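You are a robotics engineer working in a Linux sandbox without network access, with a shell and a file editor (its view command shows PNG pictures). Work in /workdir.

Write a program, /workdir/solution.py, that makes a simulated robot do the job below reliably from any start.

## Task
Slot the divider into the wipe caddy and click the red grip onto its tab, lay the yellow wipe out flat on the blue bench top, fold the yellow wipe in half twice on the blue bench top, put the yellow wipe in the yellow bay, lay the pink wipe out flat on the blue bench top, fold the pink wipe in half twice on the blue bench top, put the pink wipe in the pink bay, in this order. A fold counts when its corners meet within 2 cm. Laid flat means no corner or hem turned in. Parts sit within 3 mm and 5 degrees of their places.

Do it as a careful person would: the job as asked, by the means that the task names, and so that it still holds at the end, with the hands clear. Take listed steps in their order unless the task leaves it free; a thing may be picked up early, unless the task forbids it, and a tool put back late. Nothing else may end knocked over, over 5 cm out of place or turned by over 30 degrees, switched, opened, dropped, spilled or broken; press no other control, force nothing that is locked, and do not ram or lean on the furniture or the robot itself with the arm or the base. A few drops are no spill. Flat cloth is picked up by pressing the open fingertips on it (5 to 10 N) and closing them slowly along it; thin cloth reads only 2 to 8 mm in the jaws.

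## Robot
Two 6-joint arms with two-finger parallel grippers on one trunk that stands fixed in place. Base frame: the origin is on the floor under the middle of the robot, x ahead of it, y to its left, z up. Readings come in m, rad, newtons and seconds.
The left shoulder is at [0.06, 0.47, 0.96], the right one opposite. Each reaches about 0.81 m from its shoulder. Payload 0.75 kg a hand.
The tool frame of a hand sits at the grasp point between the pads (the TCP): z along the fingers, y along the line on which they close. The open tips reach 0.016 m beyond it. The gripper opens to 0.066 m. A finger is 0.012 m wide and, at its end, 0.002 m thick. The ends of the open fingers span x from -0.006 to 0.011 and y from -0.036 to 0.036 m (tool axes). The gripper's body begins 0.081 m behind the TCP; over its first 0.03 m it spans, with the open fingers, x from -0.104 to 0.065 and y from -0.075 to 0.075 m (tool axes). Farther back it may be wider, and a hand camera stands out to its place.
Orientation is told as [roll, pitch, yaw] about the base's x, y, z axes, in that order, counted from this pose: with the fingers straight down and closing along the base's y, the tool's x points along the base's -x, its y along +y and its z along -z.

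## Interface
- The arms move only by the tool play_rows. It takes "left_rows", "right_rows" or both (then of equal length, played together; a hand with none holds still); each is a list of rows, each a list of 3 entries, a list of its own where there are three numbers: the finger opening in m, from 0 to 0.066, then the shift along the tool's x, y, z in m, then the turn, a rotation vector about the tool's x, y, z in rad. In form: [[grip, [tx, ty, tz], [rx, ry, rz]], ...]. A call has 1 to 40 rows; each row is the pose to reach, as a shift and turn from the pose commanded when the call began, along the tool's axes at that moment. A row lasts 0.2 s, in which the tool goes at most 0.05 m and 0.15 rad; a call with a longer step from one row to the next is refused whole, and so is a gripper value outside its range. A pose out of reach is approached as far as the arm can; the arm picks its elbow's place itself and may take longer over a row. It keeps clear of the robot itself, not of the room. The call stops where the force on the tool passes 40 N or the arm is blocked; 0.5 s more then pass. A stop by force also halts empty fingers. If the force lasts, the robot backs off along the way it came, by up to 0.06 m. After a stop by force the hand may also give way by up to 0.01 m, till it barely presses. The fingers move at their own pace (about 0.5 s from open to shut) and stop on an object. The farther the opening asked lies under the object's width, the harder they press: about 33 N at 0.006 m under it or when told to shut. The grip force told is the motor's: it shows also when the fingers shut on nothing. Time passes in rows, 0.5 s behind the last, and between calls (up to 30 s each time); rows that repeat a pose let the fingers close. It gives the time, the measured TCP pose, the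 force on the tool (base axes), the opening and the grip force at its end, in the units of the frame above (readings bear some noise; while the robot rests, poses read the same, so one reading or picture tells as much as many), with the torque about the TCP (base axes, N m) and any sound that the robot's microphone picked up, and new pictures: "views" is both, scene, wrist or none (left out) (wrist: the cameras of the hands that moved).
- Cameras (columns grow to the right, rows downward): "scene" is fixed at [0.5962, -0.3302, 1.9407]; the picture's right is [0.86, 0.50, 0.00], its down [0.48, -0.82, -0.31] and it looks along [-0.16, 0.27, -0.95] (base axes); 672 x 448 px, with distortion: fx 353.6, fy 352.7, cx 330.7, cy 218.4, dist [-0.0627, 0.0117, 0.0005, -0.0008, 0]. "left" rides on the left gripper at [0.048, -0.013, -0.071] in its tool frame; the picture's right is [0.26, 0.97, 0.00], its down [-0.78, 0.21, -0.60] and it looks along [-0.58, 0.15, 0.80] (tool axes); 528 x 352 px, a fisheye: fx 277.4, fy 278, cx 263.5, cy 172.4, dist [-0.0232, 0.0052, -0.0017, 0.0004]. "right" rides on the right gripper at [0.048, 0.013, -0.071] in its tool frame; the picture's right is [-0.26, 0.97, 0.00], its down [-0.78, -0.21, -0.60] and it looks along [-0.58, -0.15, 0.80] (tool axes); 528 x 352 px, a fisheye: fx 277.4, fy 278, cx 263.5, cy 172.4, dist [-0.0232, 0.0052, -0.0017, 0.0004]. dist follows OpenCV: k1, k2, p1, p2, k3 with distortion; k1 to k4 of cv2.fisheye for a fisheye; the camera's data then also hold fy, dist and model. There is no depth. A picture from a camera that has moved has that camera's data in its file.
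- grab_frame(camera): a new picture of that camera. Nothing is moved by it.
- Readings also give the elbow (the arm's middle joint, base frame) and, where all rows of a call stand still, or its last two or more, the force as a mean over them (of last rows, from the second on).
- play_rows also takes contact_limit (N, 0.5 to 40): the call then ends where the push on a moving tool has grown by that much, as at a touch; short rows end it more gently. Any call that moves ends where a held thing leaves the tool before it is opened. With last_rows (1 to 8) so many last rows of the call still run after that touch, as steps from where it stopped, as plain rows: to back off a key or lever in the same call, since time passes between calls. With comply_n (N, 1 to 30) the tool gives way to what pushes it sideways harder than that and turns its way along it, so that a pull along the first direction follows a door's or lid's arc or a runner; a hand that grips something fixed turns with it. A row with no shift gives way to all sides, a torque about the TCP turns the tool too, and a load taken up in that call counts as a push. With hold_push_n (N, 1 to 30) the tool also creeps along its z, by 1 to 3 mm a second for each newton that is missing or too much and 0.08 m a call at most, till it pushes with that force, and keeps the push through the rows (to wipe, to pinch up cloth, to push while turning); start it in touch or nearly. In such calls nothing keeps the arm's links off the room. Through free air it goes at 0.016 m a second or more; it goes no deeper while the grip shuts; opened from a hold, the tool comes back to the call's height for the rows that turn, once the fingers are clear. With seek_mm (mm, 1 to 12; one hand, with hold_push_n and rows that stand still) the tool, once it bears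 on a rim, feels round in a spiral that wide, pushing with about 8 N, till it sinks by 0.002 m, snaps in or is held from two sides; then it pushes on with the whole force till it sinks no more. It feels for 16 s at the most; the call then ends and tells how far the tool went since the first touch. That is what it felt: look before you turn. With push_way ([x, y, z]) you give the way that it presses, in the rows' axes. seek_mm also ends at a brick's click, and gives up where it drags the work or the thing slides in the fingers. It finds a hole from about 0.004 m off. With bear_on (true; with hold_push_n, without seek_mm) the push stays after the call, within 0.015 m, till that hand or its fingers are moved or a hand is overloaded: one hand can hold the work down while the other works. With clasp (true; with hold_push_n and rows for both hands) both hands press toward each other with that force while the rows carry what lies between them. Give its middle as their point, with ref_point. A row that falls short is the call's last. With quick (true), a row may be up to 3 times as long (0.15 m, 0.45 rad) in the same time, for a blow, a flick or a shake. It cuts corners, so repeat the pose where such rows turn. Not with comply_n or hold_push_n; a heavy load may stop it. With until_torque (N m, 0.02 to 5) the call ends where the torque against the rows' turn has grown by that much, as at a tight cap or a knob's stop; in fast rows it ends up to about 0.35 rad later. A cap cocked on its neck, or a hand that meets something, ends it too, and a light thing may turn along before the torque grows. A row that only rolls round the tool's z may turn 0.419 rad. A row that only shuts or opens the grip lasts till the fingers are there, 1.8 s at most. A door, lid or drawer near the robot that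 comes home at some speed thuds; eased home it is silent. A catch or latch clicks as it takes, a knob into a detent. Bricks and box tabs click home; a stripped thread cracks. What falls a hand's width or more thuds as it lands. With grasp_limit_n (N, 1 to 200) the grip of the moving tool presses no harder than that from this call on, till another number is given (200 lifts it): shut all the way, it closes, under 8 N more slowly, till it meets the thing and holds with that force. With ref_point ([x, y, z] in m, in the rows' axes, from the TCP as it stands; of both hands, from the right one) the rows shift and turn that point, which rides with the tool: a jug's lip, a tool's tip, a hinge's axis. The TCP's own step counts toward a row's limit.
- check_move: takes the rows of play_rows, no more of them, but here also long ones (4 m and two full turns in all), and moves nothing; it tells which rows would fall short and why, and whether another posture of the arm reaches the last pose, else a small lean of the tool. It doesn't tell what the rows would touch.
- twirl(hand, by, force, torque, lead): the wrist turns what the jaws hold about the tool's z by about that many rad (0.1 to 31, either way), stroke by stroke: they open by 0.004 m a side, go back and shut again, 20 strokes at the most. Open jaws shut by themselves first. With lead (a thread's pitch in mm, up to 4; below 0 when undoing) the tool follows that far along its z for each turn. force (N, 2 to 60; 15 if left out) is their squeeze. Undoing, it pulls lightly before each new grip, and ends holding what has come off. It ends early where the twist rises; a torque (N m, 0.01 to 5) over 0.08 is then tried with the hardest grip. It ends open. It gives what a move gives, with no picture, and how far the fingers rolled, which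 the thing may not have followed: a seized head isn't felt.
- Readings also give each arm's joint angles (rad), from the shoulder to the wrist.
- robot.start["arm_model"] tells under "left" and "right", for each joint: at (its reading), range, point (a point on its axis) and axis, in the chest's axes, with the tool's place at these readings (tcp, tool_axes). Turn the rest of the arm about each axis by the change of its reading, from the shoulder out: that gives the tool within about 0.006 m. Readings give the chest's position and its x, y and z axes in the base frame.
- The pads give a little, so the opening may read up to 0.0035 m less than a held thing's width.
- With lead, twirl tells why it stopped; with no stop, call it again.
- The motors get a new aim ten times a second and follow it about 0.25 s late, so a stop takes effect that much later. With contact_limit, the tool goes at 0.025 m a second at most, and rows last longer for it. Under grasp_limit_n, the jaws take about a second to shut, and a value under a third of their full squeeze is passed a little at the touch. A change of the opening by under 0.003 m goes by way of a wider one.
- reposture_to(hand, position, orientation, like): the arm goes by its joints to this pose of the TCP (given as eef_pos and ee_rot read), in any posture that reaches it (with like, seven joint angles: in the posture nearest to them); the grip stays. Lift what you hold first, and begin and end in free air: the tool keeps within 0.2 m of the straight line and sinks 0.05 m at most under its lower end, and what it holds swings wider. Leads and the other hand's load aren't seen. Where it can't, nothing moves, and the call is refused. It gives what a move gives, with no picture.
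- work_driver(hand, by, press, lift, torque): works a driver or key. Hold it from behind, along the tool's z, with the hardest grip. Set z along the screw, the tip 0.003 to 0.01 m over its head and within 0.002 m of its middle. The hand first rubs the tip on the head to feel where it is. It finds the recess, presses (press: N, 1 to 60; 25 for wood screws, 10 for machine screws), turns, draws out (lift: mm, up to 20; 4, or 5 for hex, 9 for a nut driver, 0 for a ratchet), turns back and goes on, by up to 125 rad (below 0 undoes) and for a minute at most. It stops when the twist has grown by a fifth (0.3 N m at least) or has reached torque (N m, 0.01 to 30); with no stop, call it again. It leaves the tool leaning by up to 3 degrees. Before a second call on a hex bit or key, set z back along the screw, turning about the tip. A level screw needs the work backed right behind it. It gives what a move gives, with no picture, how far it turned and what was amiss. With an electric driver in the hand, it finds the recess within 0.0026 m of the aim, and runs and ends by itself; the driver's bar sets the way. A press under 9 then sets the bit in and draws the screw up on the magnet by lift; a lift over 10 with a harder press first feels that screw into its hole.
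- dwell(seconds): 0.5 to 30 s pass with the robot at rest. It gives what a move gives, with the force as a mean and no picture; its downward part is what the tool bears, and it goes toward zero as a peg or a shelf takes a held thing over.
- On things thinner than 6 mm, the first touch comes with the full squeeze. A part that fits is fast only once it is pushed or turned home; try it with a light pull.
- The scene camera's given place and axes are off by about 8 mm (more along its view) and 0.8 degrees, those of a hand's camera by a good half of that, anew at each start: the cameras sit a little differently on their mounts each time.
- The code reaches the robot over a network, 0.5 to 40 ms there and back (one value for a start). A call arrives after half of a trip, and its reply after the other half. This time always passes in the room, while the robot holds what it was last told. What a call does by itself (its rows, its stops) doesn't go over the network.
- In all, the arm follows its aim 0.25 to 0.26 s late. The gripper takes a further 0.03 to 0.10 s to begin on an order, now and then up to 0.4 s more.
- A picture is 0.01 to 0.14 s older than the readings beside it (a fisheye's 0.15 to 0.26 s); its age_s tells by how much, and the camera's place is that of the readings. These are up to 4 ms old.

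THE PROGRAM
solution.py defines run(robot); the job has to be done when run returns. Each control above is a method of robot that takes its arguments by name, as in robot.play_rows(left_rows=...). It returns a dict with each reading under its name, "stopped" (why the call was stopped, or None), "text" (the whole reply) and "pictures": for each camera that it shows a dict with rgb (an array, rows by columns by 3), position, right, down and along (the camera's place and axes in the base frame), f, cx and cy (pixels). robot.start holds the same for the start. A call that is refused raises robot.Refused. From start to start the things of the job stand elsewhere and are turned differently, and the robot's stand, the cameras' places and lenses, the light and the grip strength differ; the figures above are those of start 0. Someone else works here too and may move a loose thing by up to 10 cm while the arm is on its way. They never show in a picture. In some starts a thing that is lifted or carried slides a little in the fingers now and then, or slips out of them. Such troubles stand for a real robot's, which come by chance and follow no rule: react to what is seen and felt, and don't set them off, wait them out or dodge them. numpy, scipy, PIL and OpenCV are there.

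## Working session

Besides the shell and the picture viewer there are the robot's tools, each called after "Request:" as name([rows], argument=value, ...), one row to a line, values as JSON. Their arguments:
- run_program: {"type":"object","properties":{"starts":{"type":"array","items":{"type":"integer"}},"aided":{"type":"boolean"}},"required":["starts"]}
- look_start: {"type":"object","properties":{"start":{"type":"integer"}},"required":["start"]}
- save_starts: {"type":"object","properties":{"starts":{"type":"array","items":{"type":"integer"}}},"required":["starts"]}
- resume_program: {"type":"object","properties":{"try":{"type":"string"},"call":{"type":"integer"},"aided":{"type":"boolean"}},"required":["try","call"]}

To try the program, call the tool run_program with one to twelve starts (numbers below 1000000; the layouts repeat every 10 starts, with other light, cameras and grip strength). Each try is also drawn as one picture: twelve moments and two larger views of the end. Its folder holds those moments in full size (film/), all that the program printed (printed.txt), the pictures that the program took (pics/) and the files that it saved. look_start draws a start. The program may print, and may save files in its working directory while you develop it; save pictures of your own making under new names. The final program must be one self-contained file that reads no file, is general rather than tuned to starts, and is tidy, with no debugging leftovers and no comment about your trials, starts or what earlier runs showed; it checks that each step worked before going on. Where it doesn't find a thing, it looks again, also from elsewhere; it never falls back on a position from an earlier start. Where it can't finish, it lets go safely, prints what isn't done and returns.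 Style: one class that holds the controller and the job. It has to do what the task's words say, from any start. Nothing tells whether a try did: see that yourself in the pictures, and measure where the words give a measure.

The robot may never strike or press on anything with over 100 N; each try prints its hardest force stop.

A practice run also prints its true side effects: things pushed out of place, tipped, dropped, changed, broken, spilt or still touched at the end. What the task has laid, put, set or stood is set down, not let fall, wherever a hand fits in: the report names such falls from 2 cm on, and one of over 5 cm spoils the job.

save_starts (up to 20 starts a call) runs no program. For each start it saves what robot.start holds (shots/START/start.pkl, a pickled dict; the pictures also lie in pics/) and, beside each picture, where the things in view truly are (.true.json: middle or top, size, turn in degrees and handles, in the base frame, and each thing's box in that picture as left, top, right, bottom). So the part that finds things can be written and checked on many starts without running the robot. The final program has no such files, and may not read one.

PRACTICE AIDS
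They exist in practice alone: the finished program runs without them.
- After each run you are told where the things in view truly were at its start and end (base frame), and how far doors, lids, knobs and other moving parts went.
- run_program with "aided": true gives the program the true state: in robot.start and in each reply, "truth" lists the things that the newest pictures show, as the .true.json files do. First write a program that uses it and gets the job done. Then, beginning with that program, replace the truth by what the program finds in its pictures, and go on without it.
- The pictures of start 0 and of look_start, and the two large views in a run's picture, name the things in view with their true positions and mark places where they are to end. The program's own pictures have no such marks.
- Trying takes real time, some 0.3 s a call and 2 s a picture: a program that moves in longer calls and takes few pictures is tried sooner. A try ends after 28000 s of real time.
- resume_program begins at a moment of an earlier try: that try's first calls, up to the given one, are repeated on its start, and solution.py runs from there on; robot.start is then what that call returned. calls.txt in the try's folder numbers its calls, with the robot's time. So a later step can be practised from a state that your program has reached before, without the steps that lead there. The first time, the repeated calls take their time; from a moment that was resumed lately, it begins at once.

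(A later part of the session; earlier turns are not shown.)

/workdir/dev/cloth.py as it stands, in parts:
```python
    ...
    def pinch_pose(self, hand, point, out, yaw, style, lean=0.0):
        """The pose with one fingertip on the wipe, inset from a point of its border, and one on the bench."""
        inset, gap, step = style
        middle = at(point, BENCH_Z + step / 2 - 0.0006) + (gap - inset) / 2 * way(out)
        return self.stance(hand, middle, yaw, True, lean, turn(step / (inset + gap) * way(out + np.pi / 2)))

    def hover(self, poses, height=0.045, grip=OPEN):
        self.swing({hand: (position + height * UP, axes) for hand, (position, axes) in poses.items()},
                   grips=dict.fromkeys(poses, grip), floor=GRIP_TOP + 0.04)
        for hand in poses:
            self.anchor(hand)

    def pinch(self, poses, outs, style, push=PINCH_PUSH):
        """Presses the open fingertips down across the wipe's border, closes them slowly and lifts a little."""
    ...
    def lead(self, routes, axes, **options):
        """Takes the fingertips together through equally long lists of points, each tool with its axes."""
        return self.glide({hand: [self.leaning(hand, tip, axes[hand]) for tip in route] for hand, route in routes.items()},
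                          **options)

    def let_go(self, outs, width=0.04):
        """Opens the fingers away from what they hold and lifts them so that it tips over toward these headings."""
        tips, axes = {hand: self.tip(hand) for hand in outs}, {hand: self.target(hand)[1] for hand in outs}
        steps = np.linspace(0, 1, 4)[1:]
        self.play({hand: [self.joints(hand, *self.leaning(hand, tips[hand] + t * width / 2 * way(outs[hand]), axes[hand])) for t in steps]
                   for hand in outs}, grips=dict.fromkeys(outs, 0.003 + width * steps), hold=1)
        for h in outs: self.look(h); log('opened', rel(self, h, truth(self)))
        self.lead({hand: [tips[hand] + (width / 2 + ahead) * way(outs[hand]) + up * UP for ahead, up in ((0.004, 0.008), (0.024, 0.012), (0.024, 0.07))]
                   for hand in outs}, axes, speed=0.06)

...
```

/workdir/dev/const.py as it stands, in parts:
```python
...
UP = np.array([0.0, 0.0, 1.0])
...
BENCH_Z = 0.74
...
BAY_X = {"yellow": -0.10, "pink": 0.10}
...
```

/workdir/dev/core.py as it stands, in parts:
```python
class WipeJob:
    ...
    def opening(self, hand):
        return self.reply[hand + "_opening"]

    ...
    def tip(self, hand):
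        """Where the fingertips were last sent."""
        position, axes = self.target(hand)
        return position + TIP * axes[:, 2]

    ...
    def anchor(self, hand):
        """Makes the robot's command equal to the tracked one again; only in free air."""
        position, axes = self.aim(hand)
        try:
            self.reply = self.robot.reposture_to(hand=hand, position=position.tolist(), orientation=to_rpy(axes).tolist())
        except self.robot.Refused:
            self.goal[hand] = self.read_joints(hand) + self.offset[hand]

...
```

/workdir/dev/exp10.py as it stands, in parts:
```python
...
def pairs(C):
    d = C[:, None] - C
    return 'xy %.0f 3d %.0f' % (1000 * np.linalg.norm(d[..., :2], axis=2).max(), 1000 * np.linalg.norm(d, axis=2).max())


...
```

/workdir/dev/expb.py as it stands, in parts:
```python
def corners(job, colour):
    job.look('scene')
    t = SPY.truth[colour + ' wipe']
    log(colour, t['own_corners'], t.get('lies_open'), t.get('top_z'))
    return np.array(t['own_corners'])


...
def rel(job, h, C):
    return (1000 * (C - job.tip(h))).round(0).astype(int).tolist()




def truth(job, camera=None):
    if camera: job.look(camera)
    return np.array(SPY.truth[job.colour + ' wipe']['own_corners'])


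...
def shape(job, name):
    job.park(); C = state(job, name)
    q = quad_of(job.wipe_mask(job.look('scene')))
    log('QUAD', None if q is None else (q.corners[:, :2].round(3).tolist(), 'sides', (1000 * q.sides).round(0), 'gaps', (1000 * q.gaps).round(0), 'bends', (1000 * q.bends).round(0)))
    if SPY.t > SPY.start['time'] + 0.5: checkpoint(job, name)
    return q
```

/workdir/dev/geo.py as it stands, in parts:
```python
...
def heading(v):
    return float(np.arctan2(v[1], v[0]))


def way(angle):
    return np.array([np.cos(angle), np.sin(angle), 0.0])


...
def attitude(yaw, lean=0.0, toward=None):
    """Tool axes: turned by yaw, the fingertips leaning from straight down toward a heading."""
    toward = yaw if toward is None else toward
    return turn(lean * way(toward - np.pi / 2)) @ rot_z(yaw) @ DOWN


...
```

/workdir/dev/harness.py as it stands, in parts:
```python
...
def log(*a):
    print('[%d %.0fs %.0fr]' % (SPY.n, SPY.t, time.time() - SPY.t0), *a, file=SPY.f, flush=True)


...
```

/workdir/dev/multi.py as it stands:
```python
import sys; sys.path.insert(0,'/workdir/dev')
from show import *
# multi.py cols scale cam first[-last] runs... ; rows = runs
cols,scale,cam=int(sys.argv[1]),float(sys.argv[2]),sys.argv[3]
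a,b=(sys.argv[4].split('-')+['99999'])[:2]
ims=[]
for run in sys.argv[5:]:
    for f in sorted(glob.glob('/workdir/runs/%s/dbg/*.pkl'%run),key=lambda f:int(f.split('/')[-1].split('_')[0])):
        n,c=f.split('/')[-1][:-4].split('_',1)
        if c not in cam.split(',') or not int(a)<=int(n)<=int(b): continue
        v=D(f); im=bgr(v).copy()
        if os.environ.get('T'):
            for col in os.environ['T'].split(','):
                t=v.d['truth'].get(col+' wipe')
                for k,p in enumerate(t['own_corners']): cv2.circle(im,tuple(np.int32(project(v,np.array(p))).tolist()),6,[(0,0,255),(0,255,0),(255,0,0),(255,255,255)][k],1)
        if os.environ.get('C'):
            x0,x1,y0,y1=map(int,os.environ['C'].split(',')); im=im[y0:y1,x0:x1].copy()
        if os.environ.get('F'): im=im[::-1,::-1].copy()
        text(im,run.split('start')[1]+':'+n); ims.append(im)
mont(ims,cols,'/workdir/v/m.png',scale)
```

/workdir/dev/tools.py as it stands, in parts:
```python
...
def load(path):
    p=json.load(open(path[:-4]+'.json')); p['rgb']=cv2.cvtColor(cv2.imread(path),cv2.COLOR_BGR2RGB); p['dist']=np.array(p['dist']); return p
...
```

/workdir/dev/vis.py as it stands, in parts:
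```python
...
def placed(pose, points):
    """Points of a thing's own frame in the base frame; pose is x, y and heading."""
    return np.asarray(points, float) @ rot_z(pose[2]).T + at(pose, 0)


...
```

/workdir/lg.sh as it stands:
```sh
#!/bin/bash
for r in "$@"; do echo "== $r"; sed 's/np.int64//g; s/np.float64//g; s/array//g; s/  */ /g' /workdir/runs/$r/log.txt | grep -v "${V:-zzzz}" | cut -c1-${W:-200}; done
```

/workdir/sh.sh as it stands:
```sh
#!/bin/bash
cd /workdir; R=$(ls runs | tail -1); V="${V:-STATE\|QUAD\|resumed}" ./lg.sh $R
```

View /workdir/v/m.png

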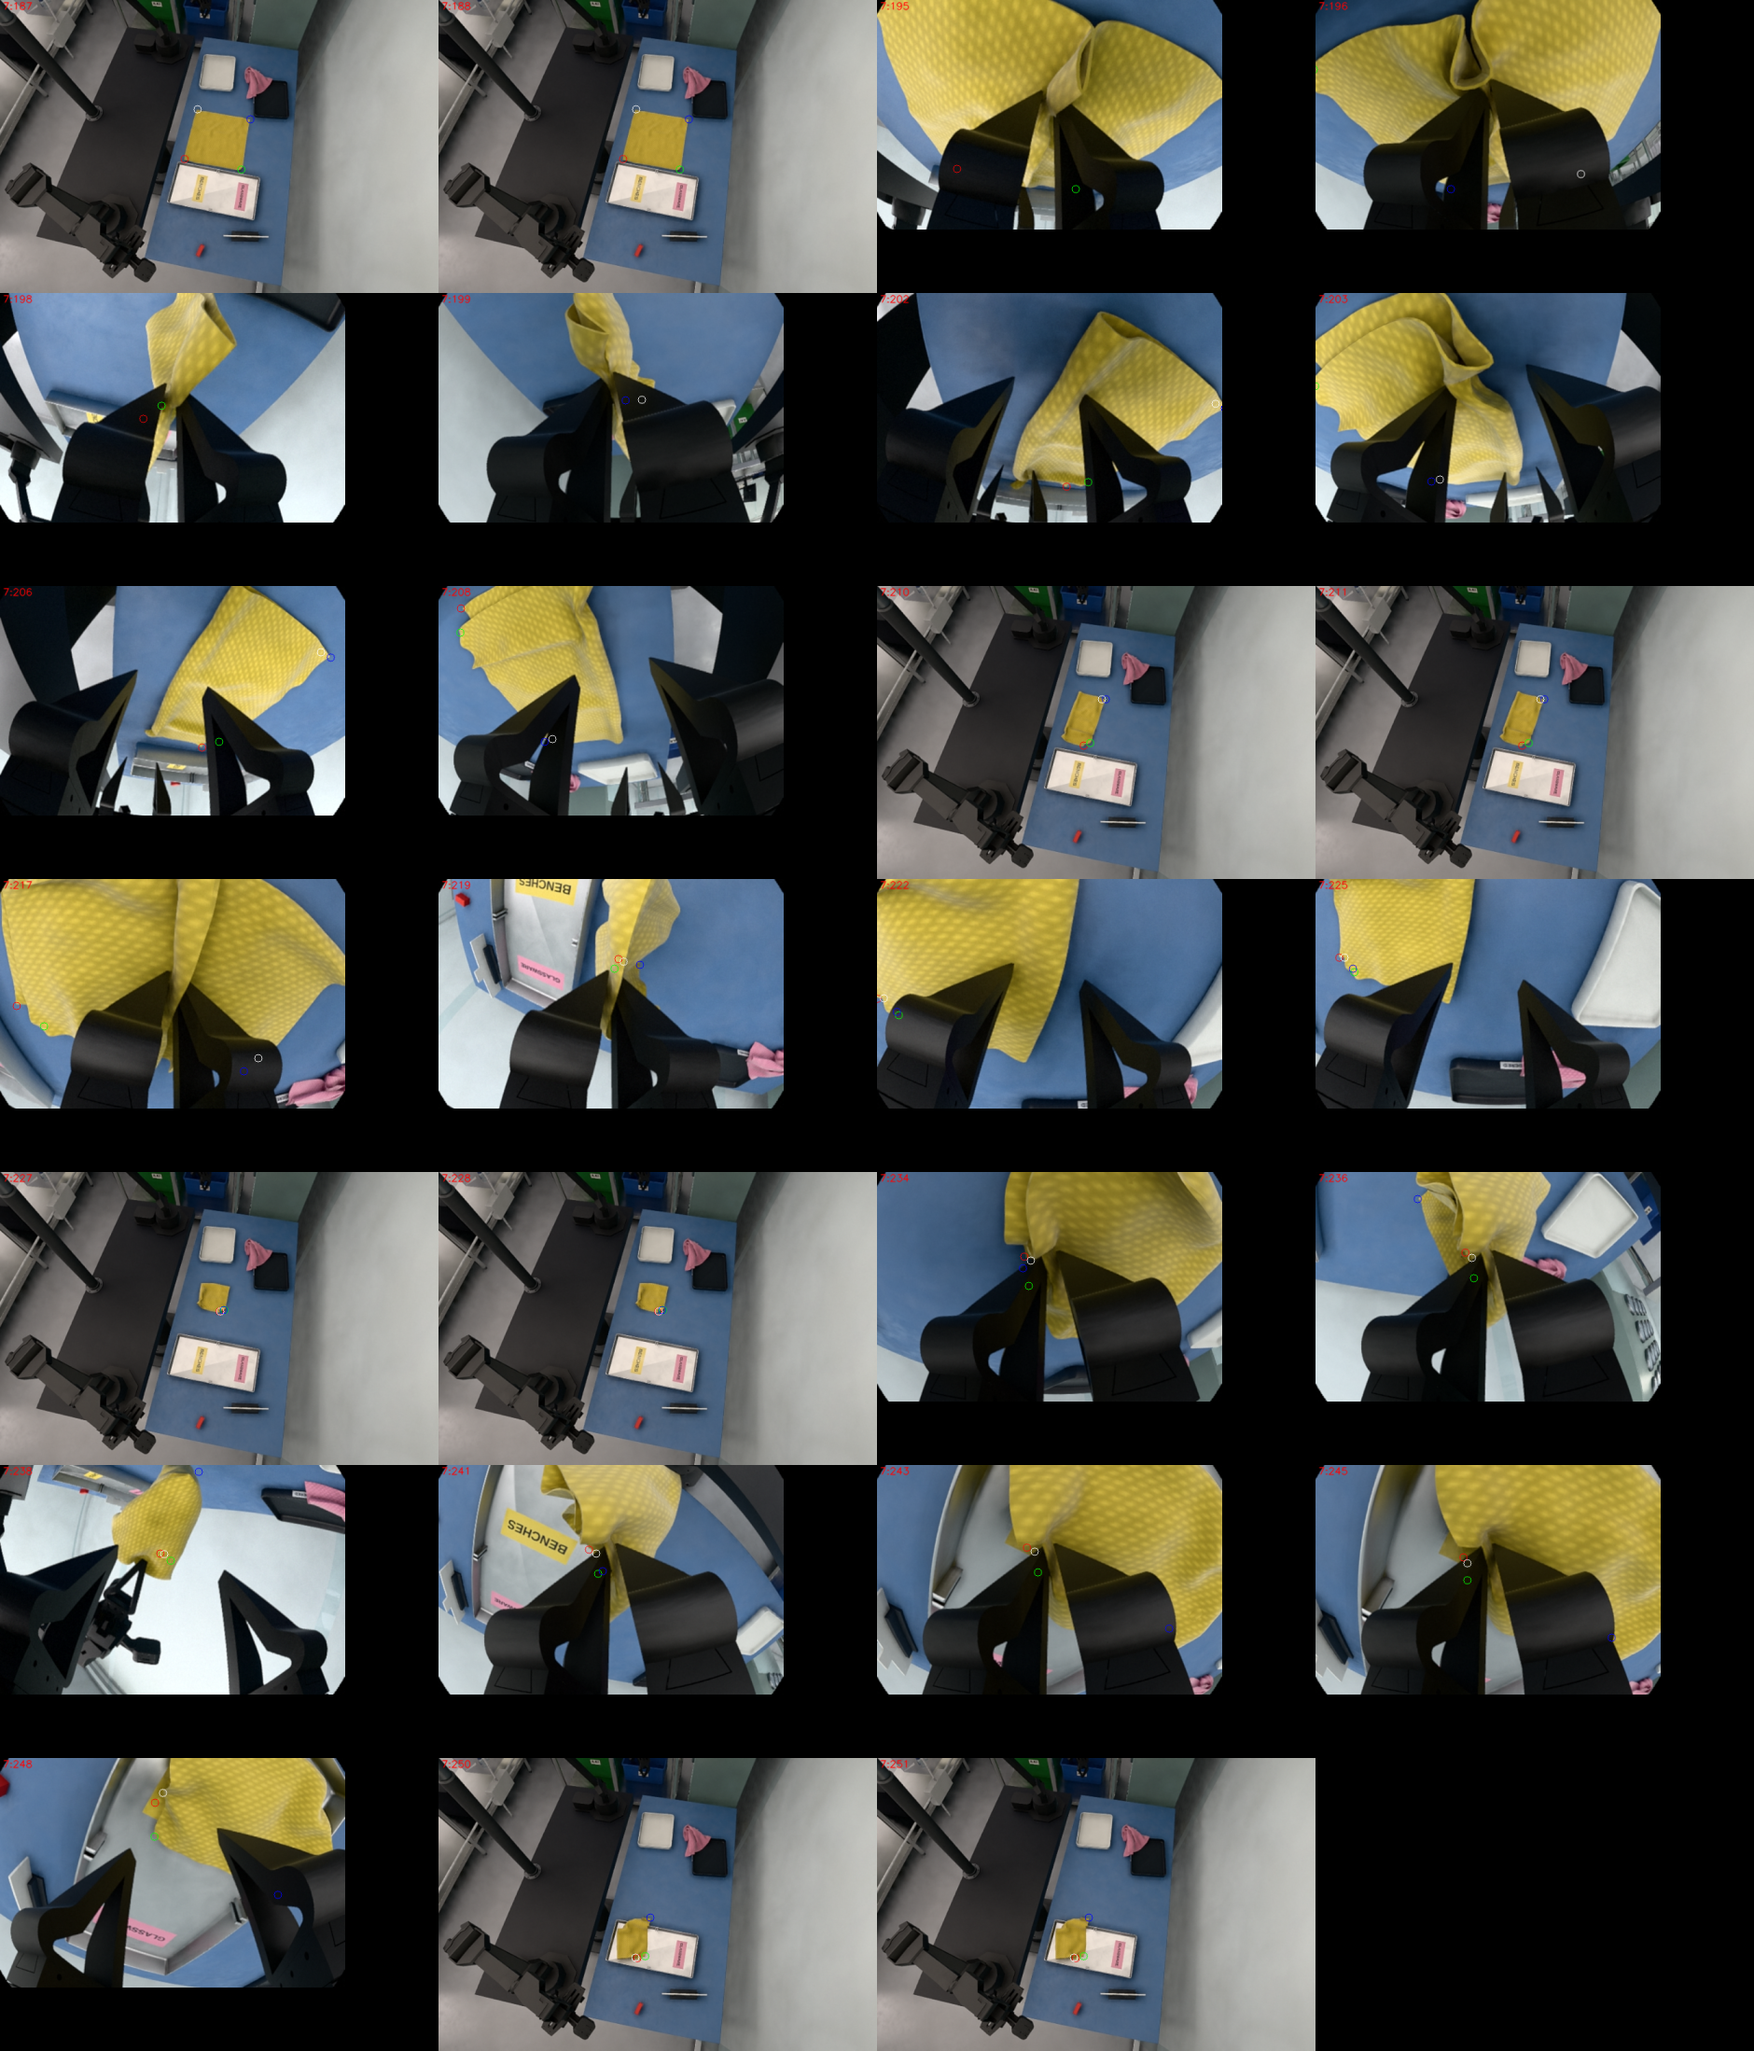

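```bash
cd /workdir; cat >> dev/exp11.py <<'EOF'


def stow3(job, q, style=(0.025, 0.012, 0.0045), push=7.0, path=((0.13, 0.10), (0.02, 0.10), (-0.03, 0.07), (-0.06, 0.03), (-0.066, 0.012))):
    h = 'right'; C = truth(job)
    log('before', pairs(C), rel(job, h, C - C[1] + job.tip(h)))
    p = q.corners[:2].mean(0); out = heading(q.corners[1] - q.corners[0]) - np.pi / 2
    pose = job.pinch_pose(h, p, out, out + np.pi / 2, style)
    job.hover({h: pose})
    job.pinch({h: pose}, {h: out}, style, push)
    axes = {h: attitude(job.caddy[2])}
    pts = [placed(job.caddy, [BAY_X[job.colour], y, BENCH_Z + z]) for y, z in path]
    job.lead({h: [job.tip(h) + 0.05 * UP + 0.03 * way(out), pts[0]]}, axes, speed=0.1, hold=1)
    C = truth(job, h); log('up', job.opening(h), rel(job, h, C), pairs(C))
    for p in pts[1:]:
        job.lead({h: [p]}, axes, speed=0.08)
        C = truth(job, h); log('go', job.opening(h), rel(job, h, C), pairs(C))
    job.let_go({h: job.caddy[2] - np.pi / 2}, width=0.02, ahead=0.004)
    job.anchor(h)
    C = truth(job, h); log('free', rel(job, h, C), pairs(C))
    return shape(job, 'stowed')
EOF
python3 - <<'EOF'
s=open('/workdir/dev/cloth.py').read()
s=s.replace("def let_go(self, outs, width=0.04):","def let_go(self, outs, width=0.04, ahead=0.024):").replace("(width / 2 + ahead) * way(outs[hand]) + up * UP for ahead, up in ((0.004, 0.008), (0.024, 0.012), (0.024, 0.07))","(width / 2 + on) * way(outs[hand]) + up * UP for on, up in ((0.004, 0.008), (ahead, 0.012), (ahead, 0.07))")
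open('/workdir/dev/cloth.py','w').write(s)
EOF
./build.sh core.py cloth.py parts.py harness.py expb.py expp.py exp10.py exp11.py
echo 'stow3(job, q)' > cmd.txt
```

```text
(no output)
```

Request:
resume_program(try="045_start7", call=241, aided=true)

```text
start 7: the program ran to its end; ended at 389 s after 27 calls; force stops 0; side effects: none; picture: runs/049_start7/film.png
truly, at the start (base frame, m): divider middle [0.628, -0.429, 0.779], turned 9.0 degrees; red grip middle [0.444, -0.522, 0.751], turned 74.0 degrees; yellow wipe middle [0.341, 0.409, 0.764], its own corners [[0.316, 0.518, 0.745], [0.33, 0.421, 0.745], [0.439, 0.32, 0.774], [0.283, 0.446, 0.745]], 21% lying open; blue bench top top [0.51, 0.05, 0.74], turned -90.0 degrees; yellow bay top [0.355, -0.25, 0.744], turned -90.0 degrees; pink wipe middle [0.558, 0.413, 0.764], its own corners [[0.588, 0.489, 0.741], [0.534, 0.406, 0.741], [0.537, 0.286, 0.741], [0.667, 0.435, 0.759]], 24% lying open; pink bay top [0.555, -0.25, 0.744], turned -90.0 degrees; white wash tray middle [0.35, 0.426, 0.752], turned -85.0 degrees; black wash tray middle [0.67, 0.303, 0.752], turned -83.0 degrees
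truly, at the end (base frame, m): divider middle [0.628, -0.429, 0.779], turned 9.0 degrees; red grip middle [0.444, -0.522, 0.751], turned 74.0 degrees; yellow wipe middle [0.355, -0.268, 0.749], its own corners [[0.422, -0.204, 0.745], [0.406, -0.188, 0.75], [0.421, -0.186, 0.756], [0.406, -0.191, 0.753]], 27% lying open; blue bench top top [0.51, 0.05, 0.74], turned -90.0 degrees; yellow bay top [0.356, -0.254, 0.744], turned -91.0 degrees; pink wipe middle [0.558, 0.413, 0.764], its own corners [[0.588, 0.489, 0.741], [0.534, 0.406, 0.741], [0.537, 0.286, 0.741], [0.667, 0.435, 0.759]], 24% lying open; pink bay top [0.556, -0.256, 0.744], turned -91.0 degrees; white wash tray middle [0.35, 0.426, 0.752], turned -85.0 degrees
```

```bash
cd /workdir; V=resumed ./sh.sh; T=yellow python3 dev/multi.py 3 0.8 right,left 186 $(ls runs | tail -1)
```

```text
== 049_start7
[246 359s 1r] STATE turned [[0.466, 0.125, 0.741], [0.457, 0.143, 0.747], [0.469, 0.145, 0.753], [0.457, 0.147, 0.751]] open 0.27 top 0.764 sides [0.026 0.021 0.014 0.012]
[247 359s 2r] QUAD ([[0.326, -0.005], [0.467, -0.003], [0.464, 0.151], [0.315, 0.14]], 'sides', ([140., 154., 150., 145.]), 'gaps', ([5., 5., 7., 5.]), 'bends', ([2., 2., 3., 2.]))
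[247 359s 2r] before xy 24 3d 26 [[9, -18, -6], [0, 0, 0], [12, 2, 6], [0, 4, 4]]
[251 369s 12r] down right [-2.8 1.3 2. ] -0.002
[254 372s 27r] pinched right 0.0032 [[62, 109, -16], [51, 126, -10], [63, 129, -5], [50, 125, -7]]
[256 375s 42r] up 0.0031 [[66, 47, -99], [56, 64, -93], [69, 65, -87], [55, 61, -90]] xy 20 3d 22
[258 377s 52r] go 0.0031 [[67, 93, -65], [50, 108, -67], [65, 111, -62], [52, 104, -61]] xy 23 3d 23
[260 378s 59r] go 0.0031 [[69, 82, -65], [54, 99, -60], [69, 100, -54], [55, 95, -57]] xy 23 3d 23
[262 380s 66r] go 0.0031 [[68, 110, -25], [53, 127, -20], [68, 129, -14], [53, 123, -17]] xy 23 3d 23
[264 381s 70r] go 0.0032 [[69, 116, -7], [52, 133, -1], [68, 135, 4], [52, 129, 1]] xy 24 3d 25
[266 382s 78r] opened [[68, 126, -7], [52, 143, -2], [67, 145, 4], [52, 140, 1]]
[269 385s 85r] free [[68, 130, -77], [52, 146, -72], [67, 148, -66], [52, 143, -69]] xy 23 3d 23
[271 389s 89r] STATE stowed [[0.422, -0.204, 0.745], [0.406, -0.188, 0.75], [0.421, -0.186, 0.756], [0.406, -0.191, 0.753]] open 0.27 top 0.777 sides [0.022 0.023 0.016 0.016]
[272 389s 90r] QUAD None
[272 389s 90r] CHECKPOINT stowed
```

View /workdir/v/m.png

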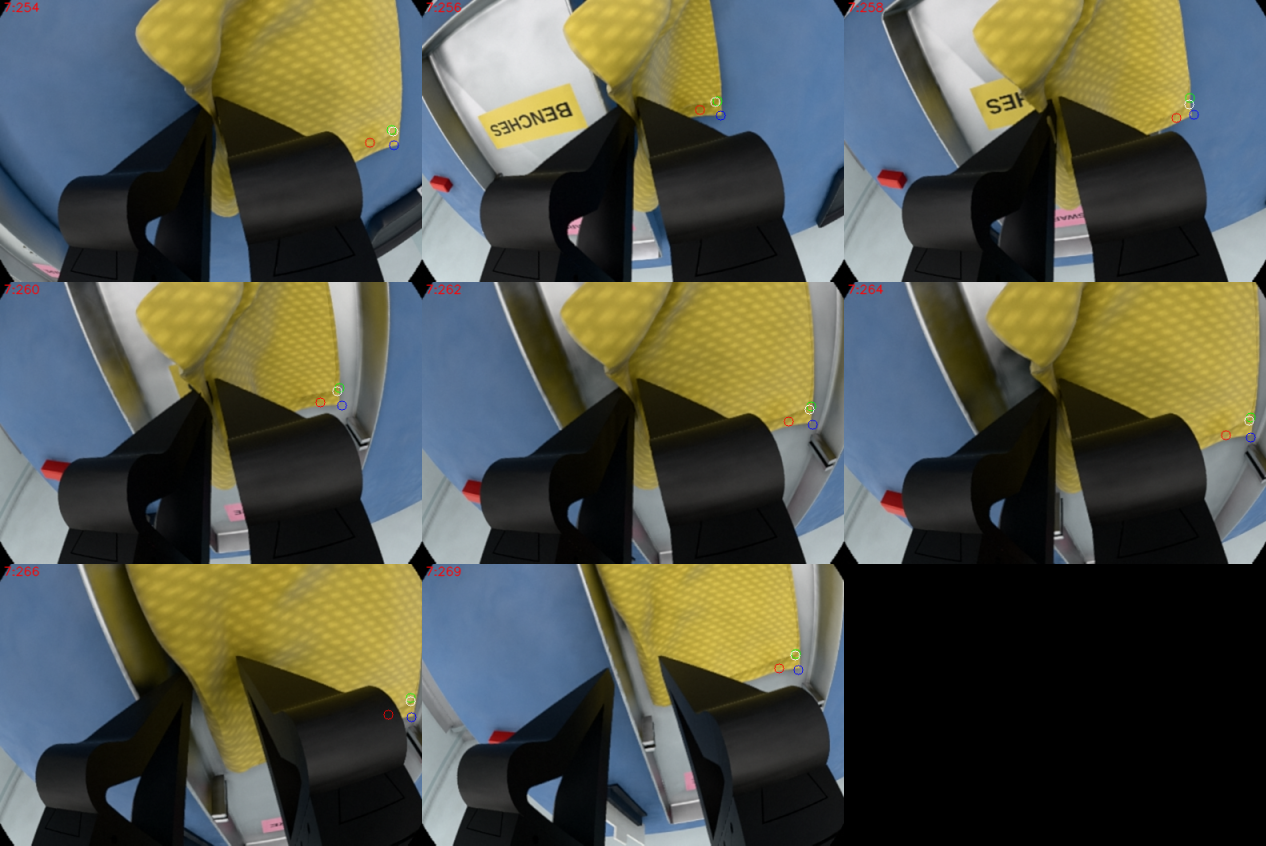

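```bash
cd /workdir/dev; cat spread_old.py exp5.py; W=170 ../lg.sh 022_start7 022_start5 | head -90
```

```text
    # ------------------------------------------------------------ holding a wipe

    def wipe_mask(self, view, z=BENCH_Z + 0.002, least=800):
        """Where the wipe covers the level map, or None."""
        mask = to_map(view, getattr(view, self.colour), z) & map_polygon(placed(self.bench, rectangle([0, 0, 0], 0.7, 1.4)))
        mask &= ~map_polygon(placed(self.caddy, rectangle([LABEL_X[self.colour], 0, 0], *np.add(LABEL_SIZE, 0.03))))
        found = blobs(shrunk(grown(mask, 1), 1), least)
        return ndimage.binary_fill_holes(found[0]) if found else None

    def holds(self, hand):
        return self.grip[hand] == 0 and self.opening(hand) > 0.0007

    def catch_pose(self, hand, corner, out, inset=CATCH_INSET):
        """The pose with one fingertip on a corner of the wipe and the other on the bench beyond it, or None."""
        middle = at(corner, BENCH_Z + 0.0005) + (CATCH_GAP - inset) / 2 * way(out)
        options = []
        for yaw in (out + np.pi / 2, out - np.pi / 2):
            pose = self.stance(hand, middle, yaw, level=True)
            if pose is not None:
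                axes = turn(CATCH_TILT * way(out + np.pi / 2)) @ pose[1]
                pose = middle - TIP * axes[:, 2], axes
                others = {OTHER[hand]: self.target(OTHER[hand])}
                room = min(self.clearance({hand: (pose[0] + lift * UP, axes), **others}) for lift in (0, 0.05))
                if room > 0.005:
                    options.append((abs(wrap(yaw - self.bearing(hand, middle))) + 40 * max(0.04 - room, 0), pose))
        return min(options, key=lambda option: option[0])[1] if options else None

    def catch(self, hand, corner, out, inset=CATCH_INSET):
        """Presses the fingertips down across a corner, closes them slowly and lifts it a little."""
        pose = self.catch_pose(hand, corner, out, inset)
        if pose is None:
            log('no catch pose', hand, corner, out)
            return False
        self.swing({hand: (pose[0] + 0.05 * UP, pose[1])}, grips={hand: OPEN}, floor=BENCH_Z + 0.11)
        self.anchor(hand)
        view = self.look(hand)
        points = map_points(np.argwhere(to_map(view, getattr(view, self.colour), BENCH_Z + 0.002)))
        points = points[np.linalg.norm(points - at(corner, BENCH_Z), axis=1) < 0.022]
        ahead = (points - corner) @ way(out)
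        if len(points) < 15 or ahead.max() > 0.018:
            log('corner not there', len(points))
            return False
        seen = points[ahead > ahead.max() - 0.003].mean(0) + 0.002 * way(out)
        log('catch', hand, 'scene->wrist', (1000 * (seen - corner)[:2]).round(0), 'truth', nearest(self, seen))
        pose = self.catch_pose(hand, seen, out, inset) or pose
        self.glide({hand: [(pose[0] + 0.03 * UP, pose[1]), pose]}, grips={hand: inset + CATCH_GAP}, speed=0.06)
        self.play({hand: [self.goal[hand]] * 2}, pushes={hand: [PINCH_PUSH / 2, PINCH_PUSH]}, hold=1)
        self.set_grip({hand: 0.0}, rows=4)
        self.move(hand, pose[0] + 0.035 * UP, speed=0.06)
        self.inward[hand] = wrap(out + np.pi - self.yaw(hand))
        log('caught', self.opening(hand))
        return self.holds(hand)

    def grab_heap(self, hand, mask):
        """Takes the wipe where it is thickest."""
        depth = cv2.distanceTransform(np.uint8(mask), cv2.DIST_L2, 5)
        point = map_points(np.unravel_index(np.argmax(depth), depth.shape), BENCH_Z + 0.012)
        position, axes = self.stance(hand, point, self.bearing(hand, point))
        self.swing({hand: (position + 0.1 * UP, axes)}, grips={hand: 0.05})
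        self.move(hand, position, speed=0.1)
        self.set_grip({hand: 0.0}, rows=3)
        self.shift(hand, 0.1 * UP)
        self.inward[hand] = None
        log('heap', self.opening(hand))
        return self.holds(hand)

    def let_go(self, hands, width=0.035):
        self.set_grip(dict.fromkeys(hands, width), rows=4)
        self.carry({hand: [np.r_[self.tip(hand) + 0.07 * UP, self.yaw(hand)]] for hand in hands})

    def hang_length(self, hand):
        """How far the wipe hangs below a hand, as the other hand's camera sees it."""
        other, top = OTHER[hand], self.tip(hand)
        axes = attitude(self.bearing(other, top), 1.1)
        self.swing({other: (top - 0.23 * UP + axes @ [0.05, 0, -0.24], axes)}, grips={other: OPEN}, hold=2)
        view = self.look(other)
        found = blobs(getattr(view, self.colour), 1500)
        self.park([other])
        if not found:
            return None
        seen = rays(view, np.argwhere(found[0])[:, ::-1])
        ahead = unit((top - view.place) * [1, 1, 0])
        return top[2] - view.place[2] - np.percentile(seen[:, 2] / (seen @ ahead), 0.05) * ((top - view.place) @ ahead)

    def farthest_tip(self, held):
        """The tip of the wipe's outline that lies farthest from the held points."""
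        mask = self.wipe_mask(self.look("scene"))
        tips = [] if mask is None else tips_of(mask)
        tips = [tip for tip in tips if min(np.linalg.norm((tip.point - p)[:2]) for p in held) > 0.1]
        return max(tips, default=None,
                   key=lambda tip: min(np.linalg.norm((tip.point - p)[:2]) for p in held) - 0.03 * abs(tip.angle - np.pi / 2))

    def trail_by_one(self, hand):
        """Lifts the wipe with one hand and draws it out across the bench, so that its lowest corner trails."""
        top = at(self.shoulder[hand] + [0.26, -0.30 * SIDE[hand], 0], BENCH_Z + 0.47)
        yaw = self.bearing(hand, top)
        self.carry({hand: [np.r_[at(self.tip(hand), top[2] - 0.1), self.yaw(hand)], np.r_[top, yaw]]})
        length = self.hang_length(hand)
        log('length', length, rel(self, hand, truth(self)))
        if length is None:
            return False
        start = self.site + [0.11, -0.12 * SIDE[hand], length]
        run = np.array([[-0.02, 0.04], [0, 0.015], [0.12, -0.03], [0.30, max(0.06 - length, -0.22)]])
        run[3, 0] = 0.09 - run[3, 1]
        route = [np.r_[start + [0, SIDE[hand] * along, rise], yaw] for along, rise in run]
        self.carry({hand: route[:1]}, hold=3)
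        self.carry({hand: route[1:]}, speed=0.12)
        return self.holds(hand)

    def pair_marks(self, middle, span, toward):
        """Fingertips and yaws with which the two hands hold an edge across the way toward."""
        marks = {}
        for hand in HANDS:
            inward = heading(way(toward) - [0, SIDE[hand], 0])
            yaw = 0.0 if self.inward[hand] is None else inward - self.inward[hand]
            marks[hand] = np.r_[middle + [0, SIDE[hand] * span / 2, 0], yaw]
        return marks

    def stretch(self, toward):
        """Lifts the wipe with both hands, turns it across the bench and pulls until it is taut. Gives the span."""
        tips = {hand: self.tip(hand) for hand in HANDS}
        line, centre = (tips["left"] - tips["right"]) * [1, 1, 0], (tips["left"] + tips["right"]) / 2
        span, top = np.linalg.norm(line) - 0.02, self.site + [0.15, 0, 0.32]
        ends = self.pair_marks(top, span, toward)
        routes = {hand: [] for hand in HANDS}
        for t in np.linspace(0, 1, 7)[1:]:
            across = way(heading(line) + t * wrap(np.pi / 2 - heading(line)))
            middle = at(centre + t * (top - centre), centre[2] + np.sqrt(t) * (top - centre)[2])
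            for hand in HANDS:
                yaws = [wrap(yaw - self.bearing(hand, top)) for yaw in (self.yaw(hand), ends[hand][3])]
                routes[hand].append(np.r_[middle + SIDE[hand] * span / 2 * across,
                                          self.bearing(hand, top) + yaws[0] + t * (yaws[1] - yaws[0])])
        self.carry(routes)
        while all(self.holds(hand) for hand in HANDS):
            span += 0.015
            self.carry({hand: [mark] for hand, mark in self.pair_marks(top, span, toward).items()})
            ends = [position + TIP * axes[:, 2] for position, axes in map(self.pose, HANDS)]
            reached = np.linalg.norm(ends[0] - ends[1])
            log('span %.3f reached %.4f' % (span, reached), self.reply['left_wrist_force'][1], self.reply['right_wrist_force'][1])
            if reached < span - 0.009 or span > 1.42 * WIPE:
                return reached
        return None

    def trail_by_both(self, span, toward, longest, shortest, rest):
        """Lays out what hangs between the hands, its lowest part ending toward that heading from them."""
        end = self.site + [0 if toward == 0 else WIPE + 0.04, 0, 0]
        shallow = 0.05 + 2 * (longest - shortest)
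        run = [(shortest + shallow + 0.01, longest + 0.03), (shortest + shallow, longest), (shortest - 0.01, shortest - 0.025),
               (0.04, 0.045), (0.008, max(rest, 0.03)), (0.0, rest)]
        marks = [self.pair_marks(end + out * way(toward) + height * UP, span, toward) for out, height in run]
        self.carry({hand: [marks[0][hand]] for hand in HANDS}, hold=4)
        log('hang', (truth(self, 'scene') - end).round(3).tolist())
        self.carry({hand: [mark[hand] for mark in marks[1:]] for hand in HANDS}, speed=0.11, hold=1)
        return all(self.holds(hand) for hand in HANDS)




def run(robot):
    job = start_job(robot, WipeJob)
    if job.caddy is None:
        for h in HANDS: job.anchor(h)
        job.calibrate(job.survey()); checkpoint(job, 'calibrated')
    job.colour = 'yellow'; job.inward = {}
    job.site = np.array([max(job.bench[0] - 0.275, 0.25), job.bench[1] - 0.035, BENCH_Z])
    job.grab_heap('left', job.wipe_mask(job.look('scene'), BENCH_Z + 0.03))
    job.trail_by_one('left')
    tip = job.farthest_tip([job.tip('left')]); log(tip)
    if not job.catch('right', tip.point, tip.out): return
    span = job.stretch(0.0)
    job.trail_by_both(span - 0.01, 0.0, 0.27, 0.19, 0.05)
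    held = [job.tip(h) for h in HANDS]
    job.let_go(['left']); job.park(['left'])
    checkpoint(job, 'second')
    tip = job.farthest_tip(held); log(tip)
    if not job.catch('left', tip.point, tip.out): return
    span = job.stretch(np.pi)
    job.trail_by_both(span - 0.003, np.pi, 0.29, 0.275, 0.004)
    job.let_go(HANDS); job.park()
    state(job, 'laid')
    checkpoint(job, 'laid')
== 022_start7
[24 48s 39r] CHECKPOINT calibrated
[29 55s 51r] heap 0.0032
[33 69s 75r] length 0.23991657698367477 [[36, 47, -151], [-28, -16, -238], [16, -38, -217], [-17, 78, 2]]
[36 77s 90r] namespace(point=([ 0.3058, -0.0211, 0.74 ]), index=(15), angle=(1.7005773031871603), out=-1.9520520968652395)
[40 95s 126r] catch right scene->wrist [-1. -1.] truth ((1), ([2., 1., 1.]))
[44 100s 136r] caught 0.0019
[46 105s 146r] span 0.178 reached 0.1770 13.8 6.8
[47 106s 148r] span 0.193 reached 0.1911 -11.7 10.2
[48 106s 150r] span 0.208 reached 0.2043 -16.0 13.4
[49 107s 152r] span 0.223 reached 0.2205 -15.0 -12.4
[50 108s 154r] span 0.238 reached 0.2341 -14.9 9.0
[51 109s 155r] span 0.253 reached 0.2464 -14.3 16.9
[52 110s 157r] span 0.268 reached 0.2583 -15.2 17.2
[54 113s 165r] hang [[0.395, 0.114, 0.145], [0.407, -0.124, 0.297], [0.453, 0.009, 0.122], [0.355, 0.11, 0.247]]
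[58 126s 189r] CHECKPOINT second
[59 126s 190r] namespace(point=([0.422, 0.043, 0.74 ]), index=(254), angle=(1.254943558280085), out=0.1590328034569979)
[63 144s 218r] catch left scene->wrist [ 5. -6.] truth ((2), ([5., 1., 6.]))
[67 150s 228r] caught 0.0017
[69 155s 238r] span 0.219 reached 0.2160 -14.9 17.3
[70 156s 239r] span 0.234 reached 0.2306 -13.8 15.8
[71 157s 241r] span 0.249 reached 0.2466 -13.8 15.5
[72 158s 242r] span 0.264 reached 0.2576 -13.5 15.8
[73 158s 243r] span 0.279 reached 0.2631 -15.6 17.5
[75 161s 248r] hang [[-0.379, -0.123, 0.05], [-0.364, -0.127, 0.324], [-0.356, 0.126, 0.334], [-0.375, 0.161, 0.064]]
[80 181s 274r] STATE laid [[0.311, -0.122, 0.741], [0.598, -0.121, 0.741], [0.607, 0.153, 0.744], [0.318, 0.167, 0.744]] open 0.98 top 0.75 sides [0.289 0.287 0.274 0.289
[80 181s 274r] CHECKPOINT laid
== 022_start5
[24 48s 39r] CHECKPOINT calibrated
[29 56s 51r] heap 0.0024
[33 70s 78r] length 0.2511178586993734 [[27, 51, -242], [5, -49, -246], [41, 16, -112], [-58, 25, -68]]
[36 78s 94r] namespace(point=([ 0.3929, -0.0475, 0.74 ]), index=(57), angle=(1.2396579425928187), out=-1.4874268002657973)
[40 96s 127r] catch right scene->wrist [ 2. -5.] truth ((1), ([-8., 3., 4.]))
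[44 102s 141r] caught 0.0022
[46 107s 151r] span 0.211 reached 0.2093 -14.8 -1.9
[47 107s 154r] span 0.226 reached 0.2230 -13.8 4.2
[48 108s 157r] span 0.241 reached 0.2365 10.8 16.6
[49 109s 159r] span 0.256 reached 0.2492 -2.5 17.6
[50 110s 161r] span 0.271 reached 0.2571 -16.3 18.5
[52 113s 171r] hang [[0.454, 0.012, 0.073], [0.398, -0.12, 0.298], [0.432, 0.041, 0.227], [0.344, 0.132, 0.202]]
[56 126s 198r] CHECKPOINT second
[57 126s 199r] namespace(point=([0.4583, 0.0347, 0.74 ]), index=(263), angle=(1.7025618097210542), out=-0.0075767920056248675)
[61 144s 234r] catch left scene->wrist [2. 4.] truth ((0), ([3., 0., 5.]))
[65 150s 253r] caught 0.0018
[67 155s 263r] span 0.223 reached 0.2216 -15.4 -14.3
[68 156s 265r] span 0.238 reached 0.2373 1.4 16.5
[69 156s 266r] span 0.253 reached 0.2496 -11.0 12.4
[70 157s 267r] span 0.268 reached 0.2562 -15.9 14.6
[72 160s 272r] hang [[-0.367, 0.131, 0.329], [-0.367, -0.131, 0.33], [-0.383, -0.177, 0.076], [-0.357, 0.103, 0.044]]
[77 174s 289r] STATE laid [[0.654, 0.148, 0.747], [0.641, -0.134, 0.746], [0.371, -0.145, 0.743], [0.369, 0.148, 0.741]] open 0.95 top 0.759 sides [0.285 0.282 0.27 0.293
[77 174s 289r] CHECKPOINT laid
```

```bash
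cd /workdir/dev; cat parts.py; ls ../runs
```

```text
    # ------------------------------------------------------------ the divider and its grip

    def sight_part(self, boxes, pose, seat, spread):
        """The x, y and heading of a standing part, fitted in the right hand's picture; or None."""
        def pose_of(x):
            return placed(pose, [x[0], x[1], seat]), rot_z(pose[2] + x[2])

        self.anchor("right")
        view = self.look("right")
        x, share = fit_part(view, boxes, pose_of, np.array(spread), part_colours(view, boxes))
        log('sight_part', (1000 * x).round(1), 'share %.2f' % share, 'truth err', part_error(np.r_[pose_of(x)[0][:2], pose[2] + x[2]], boxes))
        return np.r_[pose_of(x)[0][:2], pose[2] + x[2]] if share > 0.35 else None

    def over(self, point, yaw, level):
        """The right hand's pose with the fingertips at a point, turned by yaw or half a turn more."""
        bearing = self.bearing("right", point)
        pose = self.stance("right", point, bearing + wrap(yaw - bearing, np.pi), level)
        if pose is None:
            raise Trouble("the right hand cannot reach")
        return pose

    def take_part(self, boxes, pose, seat, height):
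        """Looks at a part from two sides, grips it and lifts it. Gives its pose in the tool's axes, or None."""
        top = seat + boxes[-1, 0, 2] + boxes[-1, 1, 2] / 2
        self.swing({"right": self.over(at(pose, top + 0.085), pose[2] + np.pi / 2, False)}, grips={"right": OPEN})
        first = self.sight_part(boxes, pose, seat, [0.02, 0.02, 0.2])
        if first is None:
            return None
        self.swing({"right": self.over(at(first, top + 0.02), first[2], True)})
        pose = self.sight_part(boxes, first, seat, [0.0007, 0.005, 0.05])
        if pose is None or np.linalg.norm((pose - first)[:2]) > 0.005:
            self.shift("right", 0.06 * UP)
            return None
        position, axes = self.over(at(pose, seat + height), pose[2], True)
        position, width = position - FINGER_MIDDLE * axes[:, 0], boxes[0, 1, 1]
        self.glide({"right": [(position + 0.03 * UP, axes), (position, axes)]}, grips={"right": width + 0.02}, speed=0.06)
        self.set_grip({"right": 0.0}, rows=3, hold=1)
        position, axes = self.pose("right")
        along = axes.T @ way(pose[2]) * np.sign(axes[:, 1] @ way(pose[2] + np.pi / 2)) * [1, 0, 1]
        held = (at(pose, seat) - position) @ axes * [1, 0, 1], np.column_stack([along, [0, 1, 0], np.cross(along, [0, 1, 0])])
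        if self.grips_part(boxes):
            self.shift("right", (CADDY_RIM + 0.02 - seat) * UP, speed=0.08)
        log('taken', self.opening('right'))
        if self.grips_part(boxes):
            return held
        self.release_part(boxes)
        return None

    def grips_part(self, boxes):
        return -0.0033 < self.opening("right") - boxes[0, 1, 1] < 0.002

    def release_part(self, boxes):
        self.set_grip({"right": boxes[0, 1, 1] + 0.022})
        self.shift("right", 0.07 * UP)

    def bring(self, held, seat, height):
        """Takes a held part to a height over its seat in the caddy. Gives the tool's pose for the seat."""
        for _ in range(3):
            poses = [rot_z(self.caddy[2] + side * np.pi / 2) @ held[1].T for side in (1, -1)]
            poses = [(placed(self.caddy, seat) - axes @ held[0], axes) for axes in poses]
            poses = [pose for pose in poses if self.reaches("right", *pose, 0.006)]
            if not poses:
                raise Trouble("the caddy is out of reach")
            position, axes = poses[0]
            self.move("right", at(self.target("right")[0], max(self.target("right")[0][2], position[2] + height)))
            self.swing({"right": (position + height * UP, axes)})
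            self.anchor("right")
            seen = self.fit_caddy(self.look("right"), self.caddy)
            if seen is not None and apart(seen, self.caddy) < 0.007:
                break
            self.survey()
        return position, axes

    def work_in(self, pose, start, end, along, across):
        """Lowers what the right hand holds between two heights over its seat, rubbing it to and fro.

        Gives whether it has come down."""
        position, axes = pose
        self.move("right", position + start * UP, axes, speed=0.05)
        angles = np.arange(int(round((start - end) / 0.004)) * 4 + 1) * np.pi / 2
        sway = np.column_stack([across * np.sin(0.6 * angles), along * np.sin(angles), np.linspace(start, end, len(angles))])
        self.glide({"right": [(position + rot_z(self.caddy[2]) @ step, axes) for step in [*sway, end * UP]]}, speed=0.04, hold=1)
        log('worked', (self.pose("right")[0][2] - position[2] - end).round(4))
        return self.pose("right")[0][2] < position[2] + end + 0.004

    def press_home(self, pose, force):
        """Presses what the right hand holds onto its seat. Gives how far above it the hand stays."""
        self.move("right", *pose, speed=0.04)
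        self.play({"right": [self.goal["right"]] * 3}, pushes={"right": force * np.arange(1, 4) / 3}, hold=1)
        height = self.pose("right")[0][2] - pose[0][2]
        self.play({"right": [self.goal["right"]]})
        log('home', height)
        return height

    def slot_divider(self):
        """Takes the divider from its rest and works it down into the caddy's slots."""
        for _ in range(TRIES):
            pose = find_divider(self.survey(), self.bench, self.caddy)
            held = None if pose is None else self.take_part(DIVIDER, pose, REST_SEAT, 0.034)
            if held is not None:
                break
        else:
            raise Trouble("the divider could not be picked up")
        for attempt in range(TRIES):
            pose = self.bring(held, CADDY_FLOOR * UP, 0.06)
            show(self, DIVIDER, 'above')
            if not self.grips_part(DIVIDER):
                raise Trouble("the divider has slipped out of the fingers")
            if self.work_in(pose, 0.042, 0.022, 0.003 + 0.001 * attempt, 0.0015 * attempt) and self.press_home(pose, 6) < 0.009:
                position, axes = self.pose("right")
                self.tab = (position + axes @ held[0] - at(self.caddy, 0)) @ rot_z(self.caddy[2])
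                self.release_part(DIVIDER)
                return
        raise Trouble("the divider does not go into its slots")

    def click_grip(self):
        """Takes the red grip and presses it onto the divider's tab until it snaps."""
        for attempt in range(2 * TRIES):
            pose = find_grip(self.survey(), self.bench)
            held = None if pose is None else self.take_part(GRIP, pose, BENCH_Z, 0.006)
            for retry in range(0 if held is None else TRIES):
                pose = self.bring(held, at(self.tab, GRIP_SEAT), 0.035)
                show(self, GRIP, 'above')
                if not self.grips_part(GRIP):
                    break
                self.snapped = False
                if self.work_in(pose, 0.018, 0.006, 0.0015 + 0.001 * retry, 0.001 + 0.001 * retry):
                    self.press_home(pose, 12 + 6 * retry)
                if self.snapped:
                    self.release_part(GRIP)
                    return
            if self.grips_part(GRIP):
                break
        raise Trouble("the red grip has not clicked onto the tab")
002_start1
003_start1
004_start13
005_start0
005_start13
005_start5
005_start6
007_start0
007_start13
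007_start5
007_start6
008_start0
008_start1
008_start13
008_start9
009_start0
010_start0
011_start0
012_start0
013_start0
014_start0
014_start3
014_start4
014_start5
015_start3
016_start3
017_start3
018_start3
019_start3
020_start0
020_start3
020_start4
020_start5
021_start5
022_start0
022_start4
022_start5
022_start7
023_start7
024_start7
025_start7
026_start7
027_start7
028_start0
028_start3
028_start8
028_start9
029_start0
029_start2
029_start4
029_start9
030_start1
030_start12
030_start13
030_start4
030_start5
030_start6
030_start7
030_start8
031_start7
032_start7
033_start7
034_start7
035_start7
036_start7
037_start7
038_start7
039_start7
040_start7
041_start7
042_start7
043_start7
044_start7
045_start7
046_start7
047_start7
048_start7
049_start7
```

```bash
cd /workdir; cat dev/off.py dev/show.py; python3 - <<'EOF'
import json,glob,cv2,numpy as np
ims=[]
for s in range(10):
    f=glob.glob(f'shots/{s}/**/*scene*.png',recursive=True)[0]
    im=cv2.imread(f)[10:440,200:520].copy(); cv2.putText(im,str(s),(5,25),0,0.9,(0,0,255),2); ims.append(im)
    t=json.load(open(f.replace('.png','.true.json')))
    t=t if isinstance(t,list) else t.get('things',t)
    print(s,[(x['name'][:6],np.round(x.get('centre') or x.get('top'),3)[:2].tolist(),x.get('yaw')) for x in t if 'tray' in x['name'] or 'wipe' in x['name'] and 'caddy' not in x['name']])
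cv2.imwrite('v/m.png',np.vstack([np.hstack(ims[:5]),np.hstack(ims[5:])]))
EOF
```

```text
import sys; sys.path.insert(0,'/workdir/dev')
from show import *
exec(open('/workdir/solution.py').read())
def log(*a): print(*a)
def J(ck):
    job=WipeJob.__new__(WipeJob); job.__dict__.update(pickle.load(open('/workdir/runs/'+ck+'.pkl','rb'))[1]); return job
import sys,os; sys.path.insert(0,'/workdir/dev')
from tools import *
def D(f):
    d=pickle.load(open(f,'rb')); v=make_view(d['lens']); v.place,v.axes=d['place'],d['axes']; v.d=d; return v
def crop_scene(v,im,s=1):
    b=v.d['bench']; P=placed(b,[[-0.33,-0.35,0.74],[0.3,-0.35,0.74],[0.3,0.62,0.74],[-0.33,0.62,0.74]])
    return im
def top(v,z=BENCH_Z,x=(0.15,0.85),y=(-0.35,0.7),px=0.002):
    xs=np.arange(x[1],x[0],-px); ys=np.arange(y[1],y[0],-px)
    P=np.stack(list(np.meshgrid(xs,ys,indexing='ij'))+[np.full((len(xs),len(ys)),z)],-1)
    q=project(v,P).astype(np.float32)
    return cv2.remap(bgr(v),q,None,cv2.INTER_CUBIC)
if __name__=='__main__':
    # show.py run cols scale sel...
    run,cols,scale=sys.argv[1],int(sys.argv[2]),float(sys.argv[3])
    fs=sorted(glob.glob('/workdir/runs/%s/dbg/*.pkl'%run))
    fs=[f for f in fs if f.split('_')[-1][:-4] in('scene','left','right')]
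    sel=sys.argv[4:]
    def ok(n):
        for s in sel:
            if '-' in s:
                a,b=s.split('-')
                if int(a)<=n<=int(b or 99999): return True
            elif int(s)==n: return True
    ims=[]
    for f in fs:
        n=int(f.split('/')[-1].split('_')[0])
        if not ok(n) or ('scene' in f and 'w' in os.environ.get('ONLY','')): continue
        v=D(f)
        im=top(v) if 'scene' in f else bgr(v)
        im=cv2.resize(im,(528,352)); text(im,f.split('/')[-1][:-4]); ims.append(im)
    mont(ims,cols,'/workdir/v/m.png',scale)
0 [('yellow', [0.337, 0.4], None), ('pink w', [0.569, 0.405], None), ('white ', [0.346, 0.354], -92.0)]
1 [('yellow', [0.339, 0.402], None), ('pink w', [0.567, 0.41], None), ('white ', [0.343, 0.409], -81.0), ('black ', [0.498, 0.059], -142.0)]
2 [('yellow', [0.394, 0.458], None), ('pink w', [0.617, 0.46], None), ('white ', [0.399, 0.481], -102.0), ('black ', [0.465, 0.099], -10.0)]
3 [('yellow', [0.337, 0.394], None), ('pink w', [0.569, 0.413], None), ('white ', [0.34, 0.378], -99.0), ('black ', [0.593, 0.298], -84.0)]
4 [('yellow', [0.291, 0.361], None), ('pink w', [0.518, 0.361], None), ('black ', [0.54, 0.304], -78.0), ('white ', [0.296, 0.408], -92.0)]
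5 [('yellow', [0.391, 0.406], None), ('pink w', [0.609, 0.416], None), ('white ', [0.404, 0.373], -93.0), ('black ', [0.715, 0.304], -81.0)]
6 [('yellow', [0.336, 0.403], None), ('pink w', [0.574, 0.422], None), ('black ', [0.58, 0.304], -91.0), ('white ', [0.351, 0.427], -88.0)]
7 [('yellow', [0.341, 0.409], None), ('pink w', [0.558, 0.413], None), ('white ', [0.35, 0.426], -85.0), ('black ', [0.67, 0.303], -83.0)]
8 [('yellow', [0.387, 0.505], None), ('pink w', [0.625, 0.506], None), ('white ', [0.4, 0.545], -90.0), ('black ', [0.637, 0.432], -96.0)]
9 [('yellow', [0.336, 0.404], None), ('pink w', [0.567, 0.41], None), ('white ', [0.353, 0.472], -75.0), ('black ', [0.643, 0.042], 163.0)]
```

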